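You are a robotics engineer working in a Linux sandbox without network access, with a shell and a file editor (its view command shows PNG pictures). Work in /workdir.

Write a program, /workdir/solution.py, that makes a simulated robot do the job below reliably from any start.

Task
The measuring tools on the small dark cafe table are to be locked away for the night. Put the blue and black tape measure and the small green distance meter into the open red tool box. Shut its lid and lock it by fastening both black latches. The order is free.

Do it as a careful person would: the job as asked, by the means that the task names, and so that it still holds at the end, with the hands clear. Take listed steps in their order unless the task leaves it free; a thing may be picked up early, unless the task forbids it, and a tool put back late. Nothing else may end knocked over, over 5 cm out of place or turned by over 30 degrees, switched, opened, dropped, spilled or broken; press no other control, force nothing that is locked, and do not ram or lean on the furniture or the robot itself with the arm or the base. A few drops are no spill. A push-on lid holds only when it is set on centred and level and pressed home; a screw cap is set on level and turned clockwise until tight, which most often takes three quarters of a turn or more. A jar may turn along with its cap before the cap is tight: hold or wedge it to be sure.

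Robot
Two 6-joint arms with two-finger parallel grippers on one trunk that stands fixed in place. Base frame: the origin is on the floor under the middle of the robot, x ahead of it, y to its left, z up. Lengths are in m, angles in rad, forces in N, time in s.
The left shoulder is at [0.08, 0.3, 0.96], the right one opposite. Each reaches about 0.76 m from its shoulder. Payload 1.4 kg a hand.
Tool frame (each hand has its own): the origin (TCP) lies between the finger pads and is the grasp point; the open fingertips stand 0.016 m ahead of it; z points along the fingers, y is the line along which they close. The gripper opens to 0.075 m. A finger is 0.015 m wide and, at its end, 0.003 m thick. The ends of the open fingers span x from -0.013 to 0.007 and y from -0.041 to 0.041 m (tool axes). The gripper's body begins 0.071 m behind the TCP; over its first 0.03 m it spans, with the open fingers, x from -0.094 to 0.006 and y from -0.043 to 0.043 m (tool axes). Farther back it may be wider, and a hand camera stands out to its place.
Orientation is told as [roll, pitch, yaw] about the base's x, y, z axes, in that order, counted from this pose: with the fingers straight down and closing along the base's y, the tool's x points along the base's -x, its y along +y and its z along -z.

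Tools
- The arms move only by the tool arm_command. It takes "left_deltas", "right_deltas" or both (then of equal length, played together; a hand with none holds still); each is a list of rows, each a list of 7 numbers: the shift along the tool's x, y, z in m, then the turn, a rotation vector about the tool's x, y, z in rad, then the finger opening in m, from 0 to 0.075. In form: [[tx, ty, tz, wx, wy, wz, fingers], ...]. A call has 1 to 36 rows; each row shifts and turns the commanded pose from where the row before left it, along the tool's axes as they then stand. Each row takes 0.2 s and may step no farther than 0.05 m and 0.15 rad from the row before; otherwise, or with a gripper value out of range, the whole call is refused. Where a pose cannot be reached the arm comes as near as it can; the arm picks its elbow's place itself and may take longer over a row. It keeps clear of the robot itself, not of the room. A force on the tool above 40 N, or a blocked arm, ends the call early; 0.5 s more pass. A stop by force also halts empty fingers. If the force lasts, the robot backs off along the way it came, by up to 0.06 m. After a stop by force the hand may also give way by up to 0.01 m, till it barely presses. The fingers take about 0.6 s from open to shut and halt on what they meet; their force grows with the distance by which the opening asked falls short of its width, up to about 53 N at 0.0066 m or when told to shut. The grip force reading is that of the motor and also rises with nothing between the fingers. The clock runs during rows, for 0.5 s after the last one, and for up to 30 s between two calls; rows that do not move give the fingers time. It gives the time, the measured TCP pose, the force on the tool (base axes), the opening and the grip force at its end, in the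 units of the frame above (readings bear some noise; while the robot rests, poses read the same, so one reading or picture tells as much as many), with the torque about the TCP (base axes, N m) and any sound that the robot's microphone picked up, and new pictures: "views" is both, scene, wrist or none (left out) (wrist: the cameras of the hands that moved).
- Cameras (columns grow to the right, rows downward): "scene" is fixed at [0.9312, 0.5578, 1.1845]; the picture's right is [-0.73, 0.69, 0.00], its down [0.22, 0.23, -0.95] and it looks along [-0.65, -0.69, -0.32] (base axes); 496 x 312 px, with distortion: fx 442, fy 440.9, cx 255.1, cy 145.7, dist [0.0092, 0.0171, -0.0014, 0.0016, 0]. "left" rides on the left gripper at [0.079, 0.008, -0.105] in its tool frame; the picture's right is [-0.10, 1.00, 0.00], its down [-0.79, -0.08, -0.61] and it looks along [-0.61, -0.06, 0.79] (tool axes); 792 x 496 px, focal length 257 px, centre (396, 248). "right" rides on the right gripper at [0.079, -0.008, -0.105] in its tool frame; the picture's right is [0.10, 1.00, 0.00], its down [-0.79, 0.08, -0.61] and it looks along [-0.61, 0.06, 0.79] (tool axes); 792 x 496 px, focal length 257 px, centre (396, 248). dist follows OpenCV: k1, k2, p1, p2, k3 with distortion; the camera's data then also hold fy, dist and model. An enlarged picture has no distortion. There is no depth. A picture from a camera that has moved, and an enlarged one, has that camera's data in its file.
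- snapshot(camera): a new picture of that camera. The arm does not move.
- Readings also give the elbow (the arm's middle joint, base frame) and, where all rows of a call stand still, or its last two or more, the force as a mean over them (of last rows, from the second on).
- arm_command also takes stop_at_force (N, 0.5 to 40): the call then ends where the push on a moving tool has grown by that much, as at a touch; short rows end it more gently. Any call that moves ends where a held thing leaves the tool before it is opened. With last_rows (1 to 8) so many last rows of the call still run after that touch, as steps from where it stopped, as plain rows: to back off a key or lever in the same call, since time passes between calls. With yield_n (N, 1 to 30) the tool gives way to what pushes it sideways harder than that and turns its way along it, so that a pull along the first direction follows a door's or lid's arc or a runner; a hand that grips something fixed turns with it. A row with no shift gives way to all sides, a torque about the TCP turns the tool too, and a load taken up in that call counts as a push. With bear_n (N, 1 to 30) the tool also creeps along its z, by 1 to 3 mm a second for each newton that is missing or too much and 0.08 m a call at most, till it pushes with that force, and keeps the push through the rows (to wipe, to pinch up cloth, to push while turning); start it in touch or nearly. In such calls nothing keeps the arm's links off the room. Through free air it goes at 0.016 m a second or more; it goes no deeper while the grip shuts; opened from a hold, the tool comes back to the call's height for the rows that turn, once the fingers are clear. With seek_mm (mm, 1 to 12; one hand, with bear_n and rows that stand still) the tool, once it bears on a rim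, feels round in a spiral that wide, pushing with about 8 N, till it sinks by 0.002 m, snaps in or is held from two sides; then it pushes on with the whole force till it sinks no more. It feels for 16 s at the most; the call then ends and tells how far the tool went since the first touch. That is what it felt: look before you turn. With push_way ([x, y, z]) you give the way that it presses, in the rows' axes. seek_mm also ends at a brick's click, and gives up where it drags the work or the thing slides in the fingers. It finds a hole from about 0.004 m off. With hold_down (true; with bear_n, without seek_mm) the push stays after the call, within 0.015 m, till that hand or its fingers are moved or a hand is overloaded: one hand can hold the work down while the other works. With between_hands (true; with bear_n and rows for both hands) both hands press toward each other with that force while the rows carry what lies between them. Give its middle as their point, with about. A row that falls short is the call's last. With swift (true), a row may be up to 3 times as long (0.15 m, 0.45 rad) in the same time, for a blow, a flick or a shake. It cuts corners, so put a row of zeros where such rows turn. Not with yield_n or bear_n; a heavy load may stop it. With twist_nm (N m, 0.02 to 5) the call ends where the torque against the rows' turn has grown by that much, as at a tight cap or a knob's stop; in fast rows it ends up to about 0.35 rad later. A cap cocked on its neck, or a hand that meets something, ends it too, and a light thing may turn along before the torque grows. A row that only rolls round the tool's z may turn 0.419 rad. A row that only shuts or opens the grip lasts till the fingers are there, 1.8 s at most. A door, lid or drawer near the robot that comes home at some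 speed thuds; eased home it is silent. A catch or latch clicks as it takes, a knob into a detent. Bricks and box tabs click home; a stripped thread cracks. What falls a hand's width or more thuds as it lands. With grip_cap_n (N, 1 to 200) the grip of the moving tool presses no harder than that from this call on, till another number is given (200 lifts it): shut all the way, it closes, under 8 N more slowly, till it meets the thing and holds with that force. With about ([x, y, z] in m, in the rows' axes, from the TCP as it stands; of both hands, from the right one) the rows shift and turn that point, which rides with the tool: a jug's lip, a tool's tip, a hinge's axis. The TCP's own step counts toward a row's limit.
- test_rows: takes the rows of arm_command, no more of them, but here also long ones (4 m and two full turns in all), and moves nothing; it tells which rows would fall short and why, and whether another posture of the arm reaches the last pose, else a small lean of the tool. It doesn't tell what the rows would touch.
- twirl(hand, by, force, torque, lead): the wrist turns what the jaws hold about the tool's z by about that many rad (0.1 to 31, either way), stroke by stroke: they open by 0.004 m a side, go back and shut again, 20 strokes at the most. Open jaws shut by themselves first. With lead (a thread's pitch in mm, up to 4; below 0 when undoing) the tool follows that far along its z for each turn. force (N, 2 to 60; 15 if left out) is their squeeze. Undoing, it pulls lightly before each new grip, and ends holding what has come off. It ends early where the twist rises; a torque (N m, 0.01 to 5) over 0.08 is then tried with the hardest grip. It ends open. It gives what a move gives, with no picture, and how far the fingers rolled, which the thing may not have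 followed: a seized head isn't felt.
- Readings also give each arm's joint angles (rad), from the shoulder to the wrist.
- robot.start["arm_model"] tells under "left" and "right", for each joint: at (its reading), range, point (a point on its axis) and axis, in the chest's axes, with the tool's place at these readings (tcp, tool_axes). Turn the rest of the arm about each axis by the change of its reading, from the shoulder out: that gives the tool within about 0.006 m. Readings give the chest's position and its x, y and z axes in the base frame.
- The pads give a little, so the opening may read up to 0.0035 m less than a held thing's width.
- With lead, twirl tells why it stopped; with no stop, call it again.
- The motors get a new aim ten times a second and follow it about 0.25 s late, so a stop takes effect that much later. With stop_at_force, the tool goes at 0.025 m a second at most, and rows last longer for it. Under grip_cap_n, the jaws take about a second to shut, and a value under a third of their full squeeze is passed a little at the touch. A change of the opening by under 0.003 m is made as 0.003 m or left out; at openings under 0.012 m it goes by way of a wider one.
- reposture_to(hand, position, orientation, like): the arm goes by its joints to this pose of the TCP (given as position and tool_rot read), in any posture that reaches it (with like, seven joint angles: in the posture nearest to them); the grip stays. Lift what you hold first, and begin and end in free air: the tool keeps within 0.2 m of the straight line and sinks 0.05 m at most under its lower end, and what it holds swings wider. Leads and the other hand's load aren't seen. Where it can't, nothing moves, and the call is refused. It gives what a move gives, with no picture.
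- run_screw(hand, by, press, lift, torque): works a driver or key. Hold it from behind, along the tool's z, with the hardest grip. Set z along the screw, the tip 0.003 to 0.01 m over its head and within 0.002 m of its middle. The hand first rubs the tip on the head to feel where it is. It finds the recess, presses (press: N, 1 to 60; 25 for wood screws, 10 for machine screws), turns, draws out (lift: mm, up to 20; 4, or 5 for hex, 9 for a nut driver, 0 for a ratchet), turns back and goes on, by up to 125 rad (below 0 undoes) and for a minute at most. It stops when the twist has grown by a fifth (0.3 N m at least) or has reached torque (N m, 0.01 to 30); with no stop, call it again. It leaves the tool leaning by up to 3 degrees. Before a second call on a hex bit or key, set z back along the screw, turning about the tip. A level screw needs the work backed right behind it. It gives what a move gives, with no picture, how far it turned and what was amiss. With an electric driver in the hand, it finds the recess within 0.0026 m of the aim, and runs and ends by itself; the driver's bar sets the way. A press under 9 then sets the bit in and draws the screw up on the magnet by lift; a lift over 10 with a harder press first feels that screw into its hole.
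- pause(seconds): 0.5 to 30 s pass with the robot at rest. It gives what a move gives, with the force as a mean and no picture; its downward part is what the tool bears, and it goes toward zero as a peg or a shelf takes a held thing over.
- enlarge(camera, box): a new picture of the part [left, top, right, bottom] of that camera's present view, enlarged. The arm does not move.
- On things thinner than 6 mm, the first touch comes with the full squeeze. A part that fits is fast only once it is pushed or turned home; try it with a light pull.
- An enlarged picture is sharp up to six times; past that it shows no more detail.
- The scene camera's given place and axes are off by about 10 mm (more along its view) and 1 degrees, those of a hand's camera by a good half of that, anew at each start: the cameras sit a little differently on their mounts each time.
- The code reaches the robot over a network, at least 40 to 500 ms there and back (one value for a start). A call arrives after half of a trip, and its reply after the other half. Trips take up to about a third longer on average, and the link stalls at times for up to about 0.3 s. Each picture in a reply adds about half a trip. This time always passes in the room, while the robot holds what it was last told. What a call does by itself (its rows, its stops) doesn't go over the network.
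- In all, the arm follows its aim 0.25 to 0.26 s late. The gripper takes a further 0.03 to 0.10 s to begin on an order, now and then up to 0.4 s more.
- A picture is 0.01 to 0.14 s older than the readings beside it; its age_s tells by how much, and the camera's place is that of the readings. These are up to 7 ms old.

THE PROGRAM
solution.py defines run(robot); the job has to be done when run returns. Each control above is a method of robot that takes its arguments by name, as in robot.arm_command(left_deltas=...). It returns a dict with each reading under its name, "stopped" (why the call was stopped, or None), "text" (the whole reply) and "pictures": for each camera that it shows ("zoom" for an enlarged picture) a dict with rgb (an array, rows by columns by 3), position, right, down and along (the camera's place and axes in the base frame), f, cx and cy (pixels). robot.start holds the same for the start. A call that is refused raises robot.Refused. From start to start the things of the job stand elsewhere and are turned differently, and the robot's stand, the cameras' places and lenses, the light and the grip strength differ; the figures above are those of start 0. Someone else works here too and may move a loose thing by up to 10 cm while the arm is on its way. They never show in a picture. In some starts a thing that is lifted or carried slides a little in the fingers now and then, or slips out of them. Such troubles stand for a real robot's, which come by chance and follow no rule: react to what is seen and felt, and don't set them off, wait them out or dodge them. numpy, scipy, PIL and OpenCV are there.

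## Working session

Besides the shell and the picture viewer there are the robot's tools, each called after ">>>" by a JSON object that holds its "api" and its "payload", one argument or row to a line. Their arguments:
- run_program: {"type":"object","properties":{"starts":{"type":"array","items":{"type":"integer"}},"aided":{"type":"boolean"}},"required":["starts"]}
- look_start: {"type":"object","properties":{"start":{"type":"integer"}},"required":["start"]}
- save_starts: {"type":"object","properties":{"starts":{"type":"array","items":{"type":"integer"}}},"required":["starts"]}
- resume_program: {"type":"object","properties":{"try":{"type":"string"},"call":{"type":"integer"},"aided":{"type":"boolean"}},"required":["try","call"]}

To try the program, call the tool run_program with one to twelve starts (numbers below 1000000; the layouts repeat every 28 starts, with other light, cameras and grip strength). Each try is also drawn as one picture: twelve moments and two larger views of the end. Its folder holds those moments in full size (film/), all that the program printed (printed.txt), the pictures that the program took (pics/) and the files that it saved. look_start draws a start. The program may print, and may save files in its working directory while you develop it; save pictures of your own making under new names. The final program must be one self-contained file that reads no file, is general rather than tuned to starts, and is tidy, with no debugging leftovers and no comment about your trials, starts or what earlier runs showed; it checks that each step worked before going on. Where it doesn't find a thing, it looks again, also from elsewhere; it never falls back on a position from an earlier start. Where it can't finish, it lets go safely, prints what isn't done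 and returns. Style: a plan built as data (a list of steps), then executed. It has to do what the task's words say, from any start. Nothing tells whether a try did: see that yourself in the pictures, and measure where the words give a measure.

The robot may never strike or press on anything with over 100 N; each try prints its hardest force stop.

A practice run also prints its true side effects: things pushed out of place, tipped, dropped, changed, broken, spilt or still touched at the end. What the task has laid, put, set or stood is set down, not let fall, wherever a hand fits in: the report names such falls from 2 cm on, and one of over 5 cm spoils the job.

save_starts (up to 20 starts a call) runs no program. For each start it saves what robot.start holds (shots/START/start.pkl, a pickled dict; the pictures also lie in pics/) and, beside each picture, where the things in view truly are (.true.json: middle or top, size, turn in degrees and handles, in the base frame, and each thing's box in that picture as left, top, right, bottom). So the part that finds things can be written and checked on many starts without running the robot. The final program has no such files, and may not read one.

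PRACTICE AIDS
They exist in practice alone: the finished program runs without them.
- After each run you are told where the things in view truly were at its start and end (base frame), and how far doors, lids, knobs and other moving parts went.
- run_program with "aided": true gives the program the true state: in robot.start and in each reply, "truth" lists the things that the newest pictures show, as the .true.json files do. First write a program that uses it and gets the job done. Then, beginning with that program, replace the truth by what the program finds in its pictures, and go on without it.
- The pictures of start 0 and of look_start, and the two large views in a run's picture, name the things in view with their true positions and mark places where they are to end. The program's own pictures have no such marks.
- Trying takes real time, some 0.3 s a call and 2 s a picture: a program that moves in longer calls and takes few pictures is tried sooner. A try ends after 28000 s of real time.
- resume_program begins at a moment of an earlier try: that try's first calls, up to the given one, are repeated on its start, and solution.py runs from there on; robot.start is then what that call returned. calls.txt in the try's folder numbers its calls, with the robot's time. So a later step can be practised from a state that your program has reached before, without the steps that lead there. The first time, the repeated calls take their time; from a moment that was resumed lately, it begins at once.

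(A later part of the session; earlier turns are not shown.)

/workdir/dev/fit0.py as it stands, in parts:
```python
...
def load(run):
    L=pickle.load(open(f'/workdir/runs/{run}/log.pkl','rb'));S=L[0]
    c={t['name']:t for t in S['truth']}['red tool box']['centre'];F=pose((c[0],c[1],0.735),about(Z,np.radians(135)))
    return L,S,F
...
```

```bash
cd /workdir; cat dev/t10.py; cat dev/fit4.py; cat dev/t7.py; cat dev/xl.py; cat dev/mm.py; cat dev/mont.py
```

```text
from fit0 import *
def grads(rgb):
    f=np.log(cv2.GaussianBlur(rgb.astype(np.float32),(0,0),0.8)+20)
    return np.sqrt((cv2.Sobel(f,-1,1,0)**2+cv2.Sobel(f,-1,0,1)**2).sum(2))
D=[]
for run,h in (('005_start0','left'),('005_start2','right'),('005_start2','left'),('005_start7','left')):
    L,S,F=load(run);C=Chain(S['arm_model'][h],S['chest position']);R=[r for r in L[1:] if r['hand']==h and h in r['pictures']]
    D.append(dict(n=run+h,h=h,g=np.median([grads(r['pictures'][h]['rgb']) for r in R],0),M=inverse(C.forward(np.array(R[0][h+'_joint angles'])[C.used]))@campose(R[0]['pictures'][h])))
for s in range(28):
    S=pickle.load(open(f'/workdir/shots/{s}/start.pkl','rb'))
    for h in('left','right'):
        C=Chain(S['arm_model'][h],S['chest position'])
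        D.append(dict(n=str(s)+h,h=h,g=grads(S['pictures'][h]['rgb']),M=inverse(C.forward(np.array(S[h+'_joint angles'])[C.used]))@campose(S['pictures'][h])))
for h in ('left','right'): print(h,np.mean([d['M'][:3,3] for d in D if d['h']==h],0)*1000,np.std([d['M'][:3,3] for d in D if d['h']==h],0)*1000)
# outline of one finger, from the outer base over the tip to the inner slope: x, thickness, z
OUT=np.array([(8,25,-62),(7,22,-46),(7,18.5,-35),(6.5,12,-22),(6,6.5,-7),(5,3.5,9),(5,1.5,16),(1,0,16),(-6,0,14),(-20,0,-4),(-37,0,-30)],float)/1000
def pts(O):
    P=[];Tn=[];idx=[]
    for s in(-1,1):
        Q=np.c_[O[:,0],s*(.0375+O[:,1]),O[:,2]]
        for k in range(len(O)-1):
            for t in (0.17,0.5,0.83): P.append(Q[k]+t*(Q[k+1]-Q[k]));Tn.append(Q[k+1]-Q[k])
    return np.array(P),np.array(Tn)
def pj(d,x,P): return pix(carry(inverse(d['M']@nudge(x)),P))-.5
def samp(g,u): return cv2.remap(g,u[...,0].astype(np.float32),u[...,1].astype(np.float32),cv2.INTER_LINEAR)
SD=np.array([.005]*3+[.008]*3);rng=np.random.default_rng(0)
def coarse(d,O):
    P,_=pts(O);g=cv2.GaussianBlur(np.minimum(d['g'],0.8),(0,0),1.0)
    a=np.arange(-.014,.0141,.001);G=np.stack(np.meshgrid(a,a,a[::2]),-1).reshape(-1,3)
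    u=pix(carry(inverse(d['M']),P)[None]-G[:,None])-.5
    sc=samp(g,u).mean(1)-0.004*((G/.005)**2).sum(1);d['x']=np.r_[G[np.argmax(sc)],0,0,0]
def match(d,O,rg):
    P,Tn=pts(O);u=pj(d,d['x'],P);t=unit(pj(d,d['x'],P+.01*Tn)-u);n=np.c_[t[:,1],-t[:,0]];s=np.arange(-rg,rg+.1,.25)
    a=samp(d['g'],u[:,None]+n[:,None]*s[:,None]);i=np.argmax(np.minimum(a,1.5)*(1-.3*np.abs(s)/rg)+.01*a,1)
    d['m']=u+n*s[i][:,None];d['nn']=n;d['w']=(a[np.arange(len(i)),i]>.25)&(np.abs(s[i])<rg)
def res(d,x,P): return ((pj(d,x,P)-d['m'])*d['nn']).sum(1)*d['w']
O=OUT.copy()
for it in range(8):
    P,_=pts(O);H=np.eye(O.size)/.002**2;g=H@(O-OUT).ravel()
    for k,d in enumerate(D):
        if it in(0,3): coarse(d,O)
        for rg in(4,2.5):
            match(d,O,rg);r=least_squares(lambda z:np.r_[res(d,z*SD,P)/.7,z*.3],d['x']/SD,loss='cauchy');d['x']=r.x*SD
        e=res(d,d['x'],P);d['in']=((np.abs(e)<1)&d['w']).mean()
        if d['in']<0.6 and it>1: continue
        w=1/(1+(e/.7)**2)/.7**2*(4 if k<4 else 1)
        A=np.array([(res(d,d['x'],pts(O+1e-6*b.reshape(-1,3))[0])-e)/1e-6 for b in np.eye(O.size)]).T;B=np.array([(res(d,d['x']+1e-6*b,P)-e)/1e-6 for b in np.eye(6)]).T
        Hb=(B.T*w)@B+np.diag(1/SD**2);gb=(B.T*w)@e+d['x']/SD**2;AB=(A.T*w)@B
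        H+=(A.T*w)@A-AB@np.linalg.solve(Hb,AB.T);g+=(A.T*w)@e-AB@np.linalg.solve(Hb,gb)
    O-=np.linalg.solve(H,g).reshape(-1,3)
    ok=[d for d in D if d['in']>.6];xs=np.array([np.r_[d['M'][:3,:3]@d['x'][:3]*1000,np.degrees(d['x'][3:])] for d in ok])
    print(it,len(ok),np.median([d['in'] for d in D]),xs.mean(0),xs.std(0))
print(O*1000)
for d in D[:12]: print(d['n'],'%.2f'%d['in'],d['x'][:3]*1000,np.degrees(d['x'][3:]))
pickle.dump(O,open('finger.pkl','wb'))
from fit0 import *
import copy
src=open('/workdir/dev/fit3.py').read();exec(src[:src.index('for key in')])
for key in sorted({(v['run'],v['h']) for v in V}):
    W=[v for v in V if (v['run'],v['h'])==key];L,S,F=load(key[0]);C=Chain(S['arm_model'][key[1]],S['chest position'])
    mount=pose(np.mean([v['mount'][:3,3] for v in W],0),Rotation.from_matrix([v['mount'][:3,:3] for v in W]).mean().as_matrix())
    print(key,len(W))
    for v in W: v['tau']=torque(C,v['q']);v['L']=np.linalg.cholesky(np.linalg.inv(np.linalg.inv(v['H'])*0.8**2+np.diag([.001]*3+[.002]*3)**2)).T
    Q=np.array([v['q'] for v in W]);TAU=np.array([v['tau'] for v in W]);TT=np.array([v['T'] for v in W]);LL=np.array([v['L'] for v in W]);DQ=np.array([v['qc'] for v in W])-Q
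    B0=pose(C.points[0])
    for name,pri in dict(shift=(1,0,0,0,0),shift_tilt=(1,1,0,0,0),links=(0,0,1,0,0),shift_links=(1,0,1,0,0),shift_sag=(1,0,0,1,0),shift_lash=(1,0,0,0,1),all=(1,1,1,1,1)).items():
        sd=np.r_[[.006]*3,[.012]*3,[.04]*6,np.array([0,.005,.01,.03,.03,.03])*pri[3],[.02*pri[0]]*3,[.01*pri[1]]*3,[.01*pri[2]]*6,[.01*pri[4]]*6]+1e-9
        def tool(x):
            D=copy.copy(C);D.points=C.points.copy();D.tool=C.tool.copy()
            for k,(j,e) in enumerate([(1,X),(2,Z),(3,Z),(3,X),(4,Z),(4,Y)]): D.points[j:]+=x[24+k]*e;D.tool[:3,3]+=x[24+k]*e
            return B0@nudge(x[18:24])@inverse(B0)@D.forward(Q+x[6:12]+x[12:18]*TAU+x[30:36]*np.tanh(TAU/.1+np.array([1,0,0,0,0,0])*DQ/.002))
        sixs=lambda T:np.c_[T[:,:3,3],turn_of(T[:,:3,:3])]
        r=least_squares(lambda z:np.r_[z,(LL@sixs(TT@inverse(F)@tool(z*sd)@mount@nudge((z*sd)[:6]))[...,None]).ravel()],np.zeros(len(sd)),loss='soft_l1');x=r.x*sd
        E=sixs(inverse(tool(x))@F@inverse(TT)@inverse(mount@nudge(x[:6])))
        print('  ',name,'cost %.0f'%r.cost,'tcp med %.1f max %.1f mm'%(np.median(np.linalg.norm(E[:,:3],axis=1))*1000,np.linalg.norm(E[:,:3],axis=1).max()*1000),'ang %.2f'%np.degrees(np.median(np.linalg.norm(E[:,3:],axis=1))))
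        if name in('shift',): print('        mount',x[:3]*1000,np.degrees(x[3:6]),'off',np.degrees(x[6:12]),'base',x[18:21]*1000,'tcp err',(tool(x)-C.forward(Q))[:,:3,3].mean(0)*1000)
        if name=='all': print('        base',x[18:21]*1000,np.degrees(x[21:24]),'links',x[24:30]*1000,'lash',np.degrees(x[30:36]),'sag',np.degrees(x[12:18]))
import sys,pickle,time,json; sys.path.insert(0,'src')
from a_geom import *
np.set_printoptions(precision=2,suppress=True,linewidth=170)
d=pickle.load(open('shots/0/start.pkl','rb'))
rng=np.random.default_rng(0)
CH={h:Chain(d['arm_model'][h],d['chest position']) for h in ('left','right')}
def world(c,lid=78):
    F=pose((c[0],c[1],0.735),about(Z,np.radians(135)))
    B=[block(F,(0.116,-.12,0),(0.12,.12,.15)),block(F,(-0.116,-.12,0),(-0.12,.12,.15)),block(F,(-.12,0.116,0),(.12,0.12,.15)),block(F,(-.12,-0.116,0),(.12,-0.12,.15))]
    L=F@pose((-0.12,0,0.151),about(Y,-np.radians(lid)))
    B.append(block(L,(0,-.12,0),(.246,.12,.052)))
    for s in(-1,1): B.append(block(F,(0.12,s*0.072-.016,0.122),(0.17,s*0.072+.016,0.142)))
    return F,B
HALF={'meter':np.array([.0575,.025,.014]),'tape':np.array([.036,.016,.0335])}
def grasp(kind,phi,flip=0,rho=0): return pose((0,0,0.008),about(Z,flip)@about(X,rho)@FINGERS_DOWN@about(Y,phi))
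from functools import lru_cache
@lru_cache(None)
def place(h,c,kind,phi,maxroll):
    C=CH[h];F,B=world(c);half=HALF[kind];G=grasp(kind,phi)
    body=Body(C,2*half[1]+0.01,carry(inverse(G),block_points(-half,half,0.012)))
    mu=np.zeros(5);sd=np.array([.04,.04,2,maxroll/1.2,0.1]);best=(-1,mu,mu)
    for it in range(12):
        x=mu+sd*rng.standard_normal((20000 if it==0 else 200,5));x[:,3]=x[:,3].clip(-maxroll,maxroll);x[:,4]=x[:,4].clip(-.12,.12)
        R=about(Z,x[:,2])@about(X,x[:,3])@about(Y,x[:,4]);ext=np.abs(R)@half
        x[:,:2]=x[:,:2].clip(-.11+ext[:,:2],.11-ext[:,:2])
        T=F@pose(np.c_[x[:,:2],0.004+ext[:,2]],R)@G
        q=C.solve(T);sl=C.slack(q)
        k=np.where(sl>0.03)[0][:1500]
        if not len(k): continue
        sc=body.clearance(q[k],B);o=np.argmax(sc)
        if sc[o]>best[0]: best=(sc[o],x[k[o]],q[k[o]])
        mu=best[1];sd=np.array([.015,.015,.25,.1,.08])*0.8**it
    return best
for s in range(28):
    T={t['name']:t for c in ('scene','left','right') for t in json.load(open(f'shots/{s}/pics/000_{c}.true.json'))['things']}
    c=tuple(T['red tool box']['centre'][:2]);F,B=world(c)
    B.append(block(np.eye(4),(-.12,-.43,.77),(.15,.43,.845)))
    O={'tape':pose(T['tape measure']['centre'],about(Z,np.radians(T['tape measure']['yaw']))),'meter':pose(T['laser distance meter']['centre'],about(Z,np.radians(T['laser distance meter']['yaw']+90)))}
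    line=f'{s} {c} '
    for kind in ('tape','meter'):
        other=[(O['meter'],HALF['meter'])] if kind=='tape' else []
        for h in ('left','right'):
            C=CH[h];body=Body(C,min(0.075,2*HALF[kind][1]+0.025));best=(-1,)
            for phi in (-0.45,-0.3,-0.15,0,0.15,0.3,0.45,0.6):
                pl=place(h,c,kind,phi,0.42 if kind=='meter' else 0.3)
                for flip in (0,np.pi):
                    for rho in (0,-0.1,0.1,-0.2,0.2):
                        q=C.solve(O[kind]@grasp(kind,phi,flip,rho))
                        if C.slack(q)<0.03: continue
                        cl=body.clearance(q,B+other)[0]
                        sc=min(cl,pl[0])-0.02*abs(rho)
                        if sc>best[0]: best=(sc,phi,rho,cl,pl[0],pl[1][3])
            line+=f'| {kind[0]}{h[0].upper()} '+('   --- none ---       ' if best[0]==-1 else '%5.2f %4.1f pk%3d pl%3d %5.2f'%(best[1],best[2],best[3]*1000,best[4]*1000,best[5]))
    print(line)
import sys,pickle
sys.path.insert(0,'/workdir/dev')
from kin import *
np.set_printoptions(precision=4,suppress=True,linewidth=170)
def proj(pic,P):
    d=np.atleast_2d(P)-pic['position']
    z=d@pic['along']
    return np.c_[pic['cx']+pic['f']*(d@pic['right'])/z,pic['cy']+pic.get('fy',pic['f'])*(d@pic['down'])/z]
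class X:
    def __init__(s,robot):
        s.r=robot;s.log=[robot.start];s.last=robot.start
        s.cmd={h:(np.array(robot.start[h+'_position']),rpy2R(robot.start[h+'_tool_rot'])) for h in ('left','right')}
        s.g={h:robot.start[h+'_opening'] for h in s.cmd}
    def pose(s,h): return np.array(s.last[h+'_position']),rpy2R(s.last[h+'_tool_rot'])
    def go(s,h,p,r=None,g=None,views='none',step=0.03,hold=0,**kw):
        p0,Ra=s.cmd[h]
        p=np.array(p,float);R=Ra if r is None else (r if np.ndim(r)==2 else rpy2R(r))
        if g is not None: s.g[h]=g
        w=lg(Ra.T@R);n=int(max(np.linalg.norm(p-p0)/step,np.linalg.norm(w)/0.1))+1
        rows=[]
        for i in range(n):
            Ri=Ra@rv(w*i/n)
            rows.append([*(Ri.T@(p-p0)/n),*(w/n),s.g[h]])
        rows+=[[0]*6+[s.g[h]]]*hold
        r_=s.r.arm_command(**{h+'_deltas':[[float(x) for x in a] for a in rows]},views=views,**kw)
        s.cmd[h]=(p,R);s.log.append(r_);s.last=r_
        print(len(s.log)-1,h,p,R2rpy(R).round(2),'->',((np.array(r_[h+'_position'])-p)*1000).round(1),np.degrees(lg(rpy2R(r_[h+'_tool_rot'])@R.T)).round(1),r_[h+'_force'],r_[h+'_opening'],r_['stopped'],r_['time'])
        odd=[l for l in r_['text'].split('\n') if not l.startswith(('time','left_','right_','chest','left joints','right joints'))]
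        if odd: print('   ',odd)
        if r_['stopped'] or any('out of reach' in l for l in odd): s.cmd[h]=s.pose(h)
        return r_
    def zoom(s,cam,P,half,pic=None):
        pic=pic or s.r.start['pictures'][cam]
        H,W=pic['rgb'].shape[:2]
        u,v=proj(pic,P)[0]; hw=half*pic['f']/((np.array(P)-pic['position'])@pic['along'])
        a=hw*W/H
        a=min(a,W/2);hw=min(hw,H/2)
        u=np.clip(u,a,W-a);v=np.clip(v,hw,H-hw)
        r=s.r.enlarge(camera=cam,box=[int(u-a),int(v-hw),int(u+a),int(v+hw)]);s.log.append(r);return r
    def save(s): pickle.dump(s.log,open('log.pkl','wb'))
import sys,cv2; sys.path.insert(0,'/workdir/dev')
from mont import mont
n=int(sys.argv[1]); sc=float(sys.argv[2])
ims=[]
for f in sys.argv[3:]:
    im=cv2.imread(f); im=cv2.resize(im,None,fx=sc,fy=sc,interpolation=cv2.INTER_AREA if sc<1 else cv2.INTER_CUBIC)
    cv2.putText(im,f.split('/')[-1][:-4],(5,15),0,0.5,(0,255,255),1); ims.append(im)
cv2.imwrite('/workdir/dev/m.png',mont(ims,n))
import sys,pickle,numpy as np,cv2
def mont(ims,n):
    h=max(i.shape[0] for i in ims);w=max(i.shape[1] for i in ims)
    r=(len(ims)+n-1)//n
    M=np.zeros((r*h,n*w,3),np.uint8)
    for k,i in enumerate(ims): M[k//n*h:k//n*h+i.shape[0],k%n*w:k%n*w+i.shape[1]]=i
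    return M
if __name__=='__main__':
    for part,rg in enumerate([range(0,12),range(12,28)]):
        ims=[]
        for s in rg:
            d=pickle.load(open(f'shots/{s}/start.pkl','rb'))
            im=d['pictures']['scene']['rgb'][:,:,::-1].copy()
            cv2.putText(im,str(s),(5,20),0,0.7,(0,255,255),2)
            ims.append(im)
        cv2.imwrite(f'dev/m{part}.png',mont(ims,3 if part==0 else 4))
```

View /workdir/start0/pics/000_scene.png

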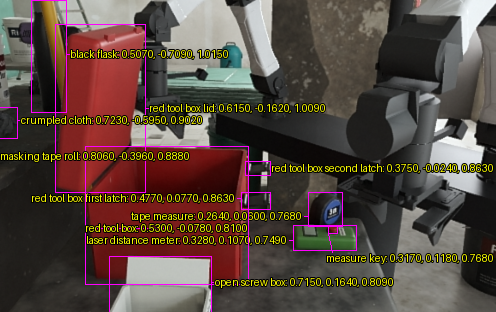

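View /workdir/start0/pics/000_left.png

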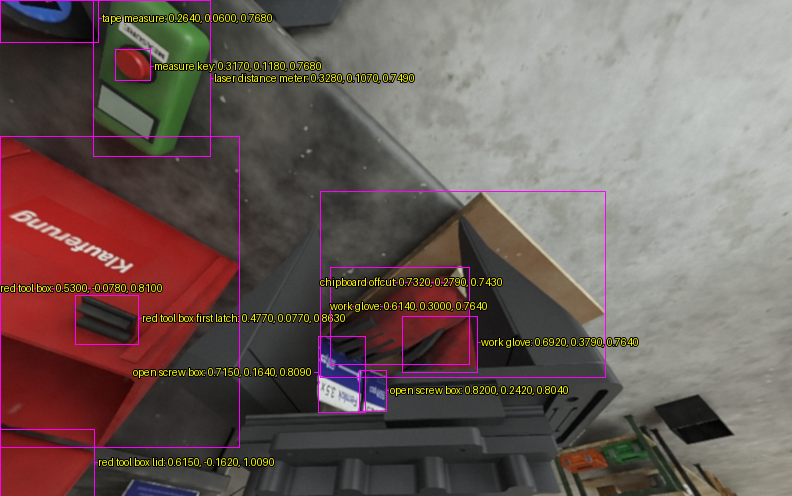

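View /workdir/start0/pics/000_right.png

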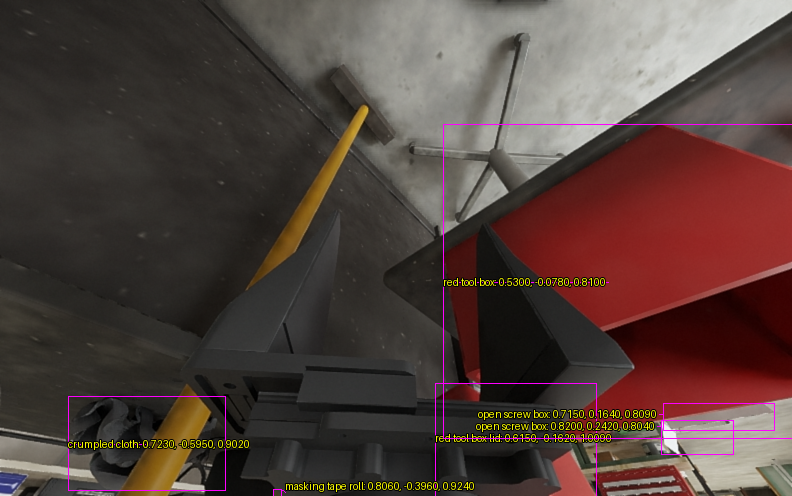

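```bash
cd /workdir/dev; cat t11.py; python3 t11.py; python3 - <<'E'
import pickle
S=pickle.load(open('/workdir/shots/0/start.pkl','rb'))
print({k:v for k,v in S['pictures']['scene'].items() if k!='rgb'})
print({k:v for k,v in S['pictures']['left'].items() if k!='rgb'})
L=pickle.load(open('/workdir/runs/005_start0/log.pkl','rb'))
for t in L[0]['truth']: 
    if 'tool box' in t['name'] or 'meas' in t['name'] or 'meter' in t['name']: print(t)
print(L[3]['text'])
E
```

```text
from fit0 import *
V=pickle.load(open('/workdir/dev/views3.pkl','rb'));out=[]
for run in {v['run'] for v in V}:
    L,S,F=load(run);t={t['name']:t for t in S['truth']}['tape measure'];O=pose(t['centre'],about(Z,np.radians(t['yaw'])))
    for r in L[1:]:
        h=r['hand']
        for v in V:
            if v['run']==run and v['h']==h and h in r['pictures'] and np.allclose(v['q'],np.array(r[h+'_joint angles'])[[0,1,3,4,5,6]]):
                T=v['T']@inverse(F)@O;u=pix(T[:3,3])
                if T[2,3]>0.05 and 25<u[0]<770 and 20<u[1]<330 and not handmask(v['mount'],.075)[int(u[1]),int(u[0])]:
                    eye=inverse(T)[:3,3];d=np.linalg.norm(eye);z=unit(-eye);x=unit(np.cross(z,Z));Cv=pose(eye,np.c_[x,np.cross(z,x),z]);f=d*2700
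                    K=np.array([[f,0,150],[0,f,150],[0,0,1]]);H=np.array([[257,0,395.5],[0,257,247.5],[0,0,1]])@(T@Cv)[:3,:3]@np.linalg.inv(K)
                    im=cv2.warpPerspective(r['pictures'][h]['rgb'][:,:,::-1],H,(300,300),flags=cv2.INTER_CUBIC|cv2.WARP_INVERSE_MAP);im=(255*(im/255.)**.7).astype(np.uint8)
                    P=carry(inverse(Cv),block_points((-.036,-.016,-.0335),(.036,.016,.0335),.006));uu=P[:,:2]/P[:,2:]*f+150
                    for p,q in zip(uu,block_points((-.036,-.016,-.0335),(.036,.016,.0335),.006)): cv2.circle(im,tuple(p.astype(int)),1,(0,255,255) if q[0]<.035 else (0,0,255),-1)
                    out.append((d,im))
out.sort(key=lambda a:a[0]);cv2.imwrite('m.png',mont([i for d,i in out[:15]],5))
{'position': array([0.9312, 0.5578, 1.1845]), 'right': array([-0.7267,  0.6869,  0.    ]), 'down': array([ 0.2167,  0.2292, -0.9489]), 'along': array([-0.6519, -0.6896, -0.3154]), 'f': 442.0, 'cx': 255.1, 'cy': 145.7, 'fy': 440.9, 'dist': array([ 0.0092,  0.0171, -0.0014,  0.0016,  0.    ]), 'model': 'radial', 'age_s': 0.094}
{'position': array([0.3196, 0.3093, 0.9895]), 'right': array([0.0976, 0.9952, 0.0056]), 'down': array([ 0.7788, -0.0799,  0.6222]), 'along': array([ 0.6197, -0.0564, -0.7828]), 'f': 257.0, 'cx': 396.0, 'cy': 248.0, 'age_s': 0.041}
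{'name': 'tape measure', 'centre': [0.264, 0.06, 0.768], 'size': [0.072, 0.032, 0.067], 'yaw': 178.0, 'tilt': 1, 'foot_top_z': [0.735, 0.802]}
{'name': 'laser distance meter', 'centre': [0.328, 0.107, 0.749], 'size': [0.05, 0.115, 0.028], 'yaw': -135.0, 'tilt': 0, 'foot_top_z': [0.735, 0.763]}
{'name': 'red tool box lid', 'centre': [0.615, -0.162, 1.009], 'handles': [[0.596, -0.144, 1.126]], 'moves': 'turns', 'axis': [0.71, 0.71, 0.0], 'pivot': [0.615, -0.163, 0.886], 'now': 78.0, 'shut_open': [0.0, 100.0]}
{'name': 'red tool box first latch', 'centre': [0.477, 0.077, 0.863], 'handles': [[0.468, 0.086, 0.863]], 'moves': 'turns', 'axis': [-0.71, -0.71, 0.0], 'pivot': [0.493, 0.062, 0.863], 'now': 80.0, 'shut_open': [0.0, 80.0]}
{'name': 'red tool box second latch', 'centre': [0.375, -0.024, 0.863], 'handles': [[0.367, -0.016, 0.863]], 'moves': 'turns', 'axis': [-0.71, -0.71, 0.0], 'pivot': [0.391, -0.04, 0.863], 'now': 80.0, 'shut_open': [0.0, 80.0]}
{'name': 'measure key', 'centre': [0.317, 0.118, 0.768], 'handles': [[0.317, 0.118, 0.772]], 'moves': 'slides', 'axis': [0.0, 0.0, -1.0], 'now': -0.0, 'shut_open': [0.0, 0.004]}
{'name': 'red tool box', 'centre': [0.53, -0.078, 0.81], 'size': [0.24, 0.24, 0.15], 'yaw': -135.0, 'tilt': 0, 'foot_top_z': [0.735, 0.885]}
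time: 9.6
left_position: [0.4674, 0.1904, 0.9823]
left_tool_rot: [0.92, -0.288, -2.241]
left_force: [-0.8, -0.4, 2.1]
left_mean force: [-0.5, 0.1, 2.27]
left_moment: [-0.02, 0.06, 0.01]
left_opening: 0.075
left_grip_force: 0.1
left_joint angles: [0.129, -0.054, 0.0, 2.189, 0.209, 0.979, -1.714]
left_elbow: [0.0662, 0.2988, 1.2239]
right_position: [0.3943, -0.3034, 0.8845]
right_tool_rot: [-0.007, 0.014, -0.002]
right_force: [-0.4, 1.2, -0.3]
right_mean force: [-0.21, 0.09, -0.11]
right_moment: [0.04, 0.03, 0.01]
right_opening: 0.075
right_grip_force: 0.1
right_joint angles: [-0.007, 0.469, 0.0, 1.628, 1.056, 1.578, -0.005]
right_elbow: [0.1991, -0.3011, 1.1959]
left joints allow a turn about the tool's z of: [0.175, -3.84]
chest position: [-0.0001, 0.0, 0.9601]
chest axes: [[1.0, 0.0, 0.0], [0.0, 1.0, 0.0], [0.0, 0.0, 1.0]]
```

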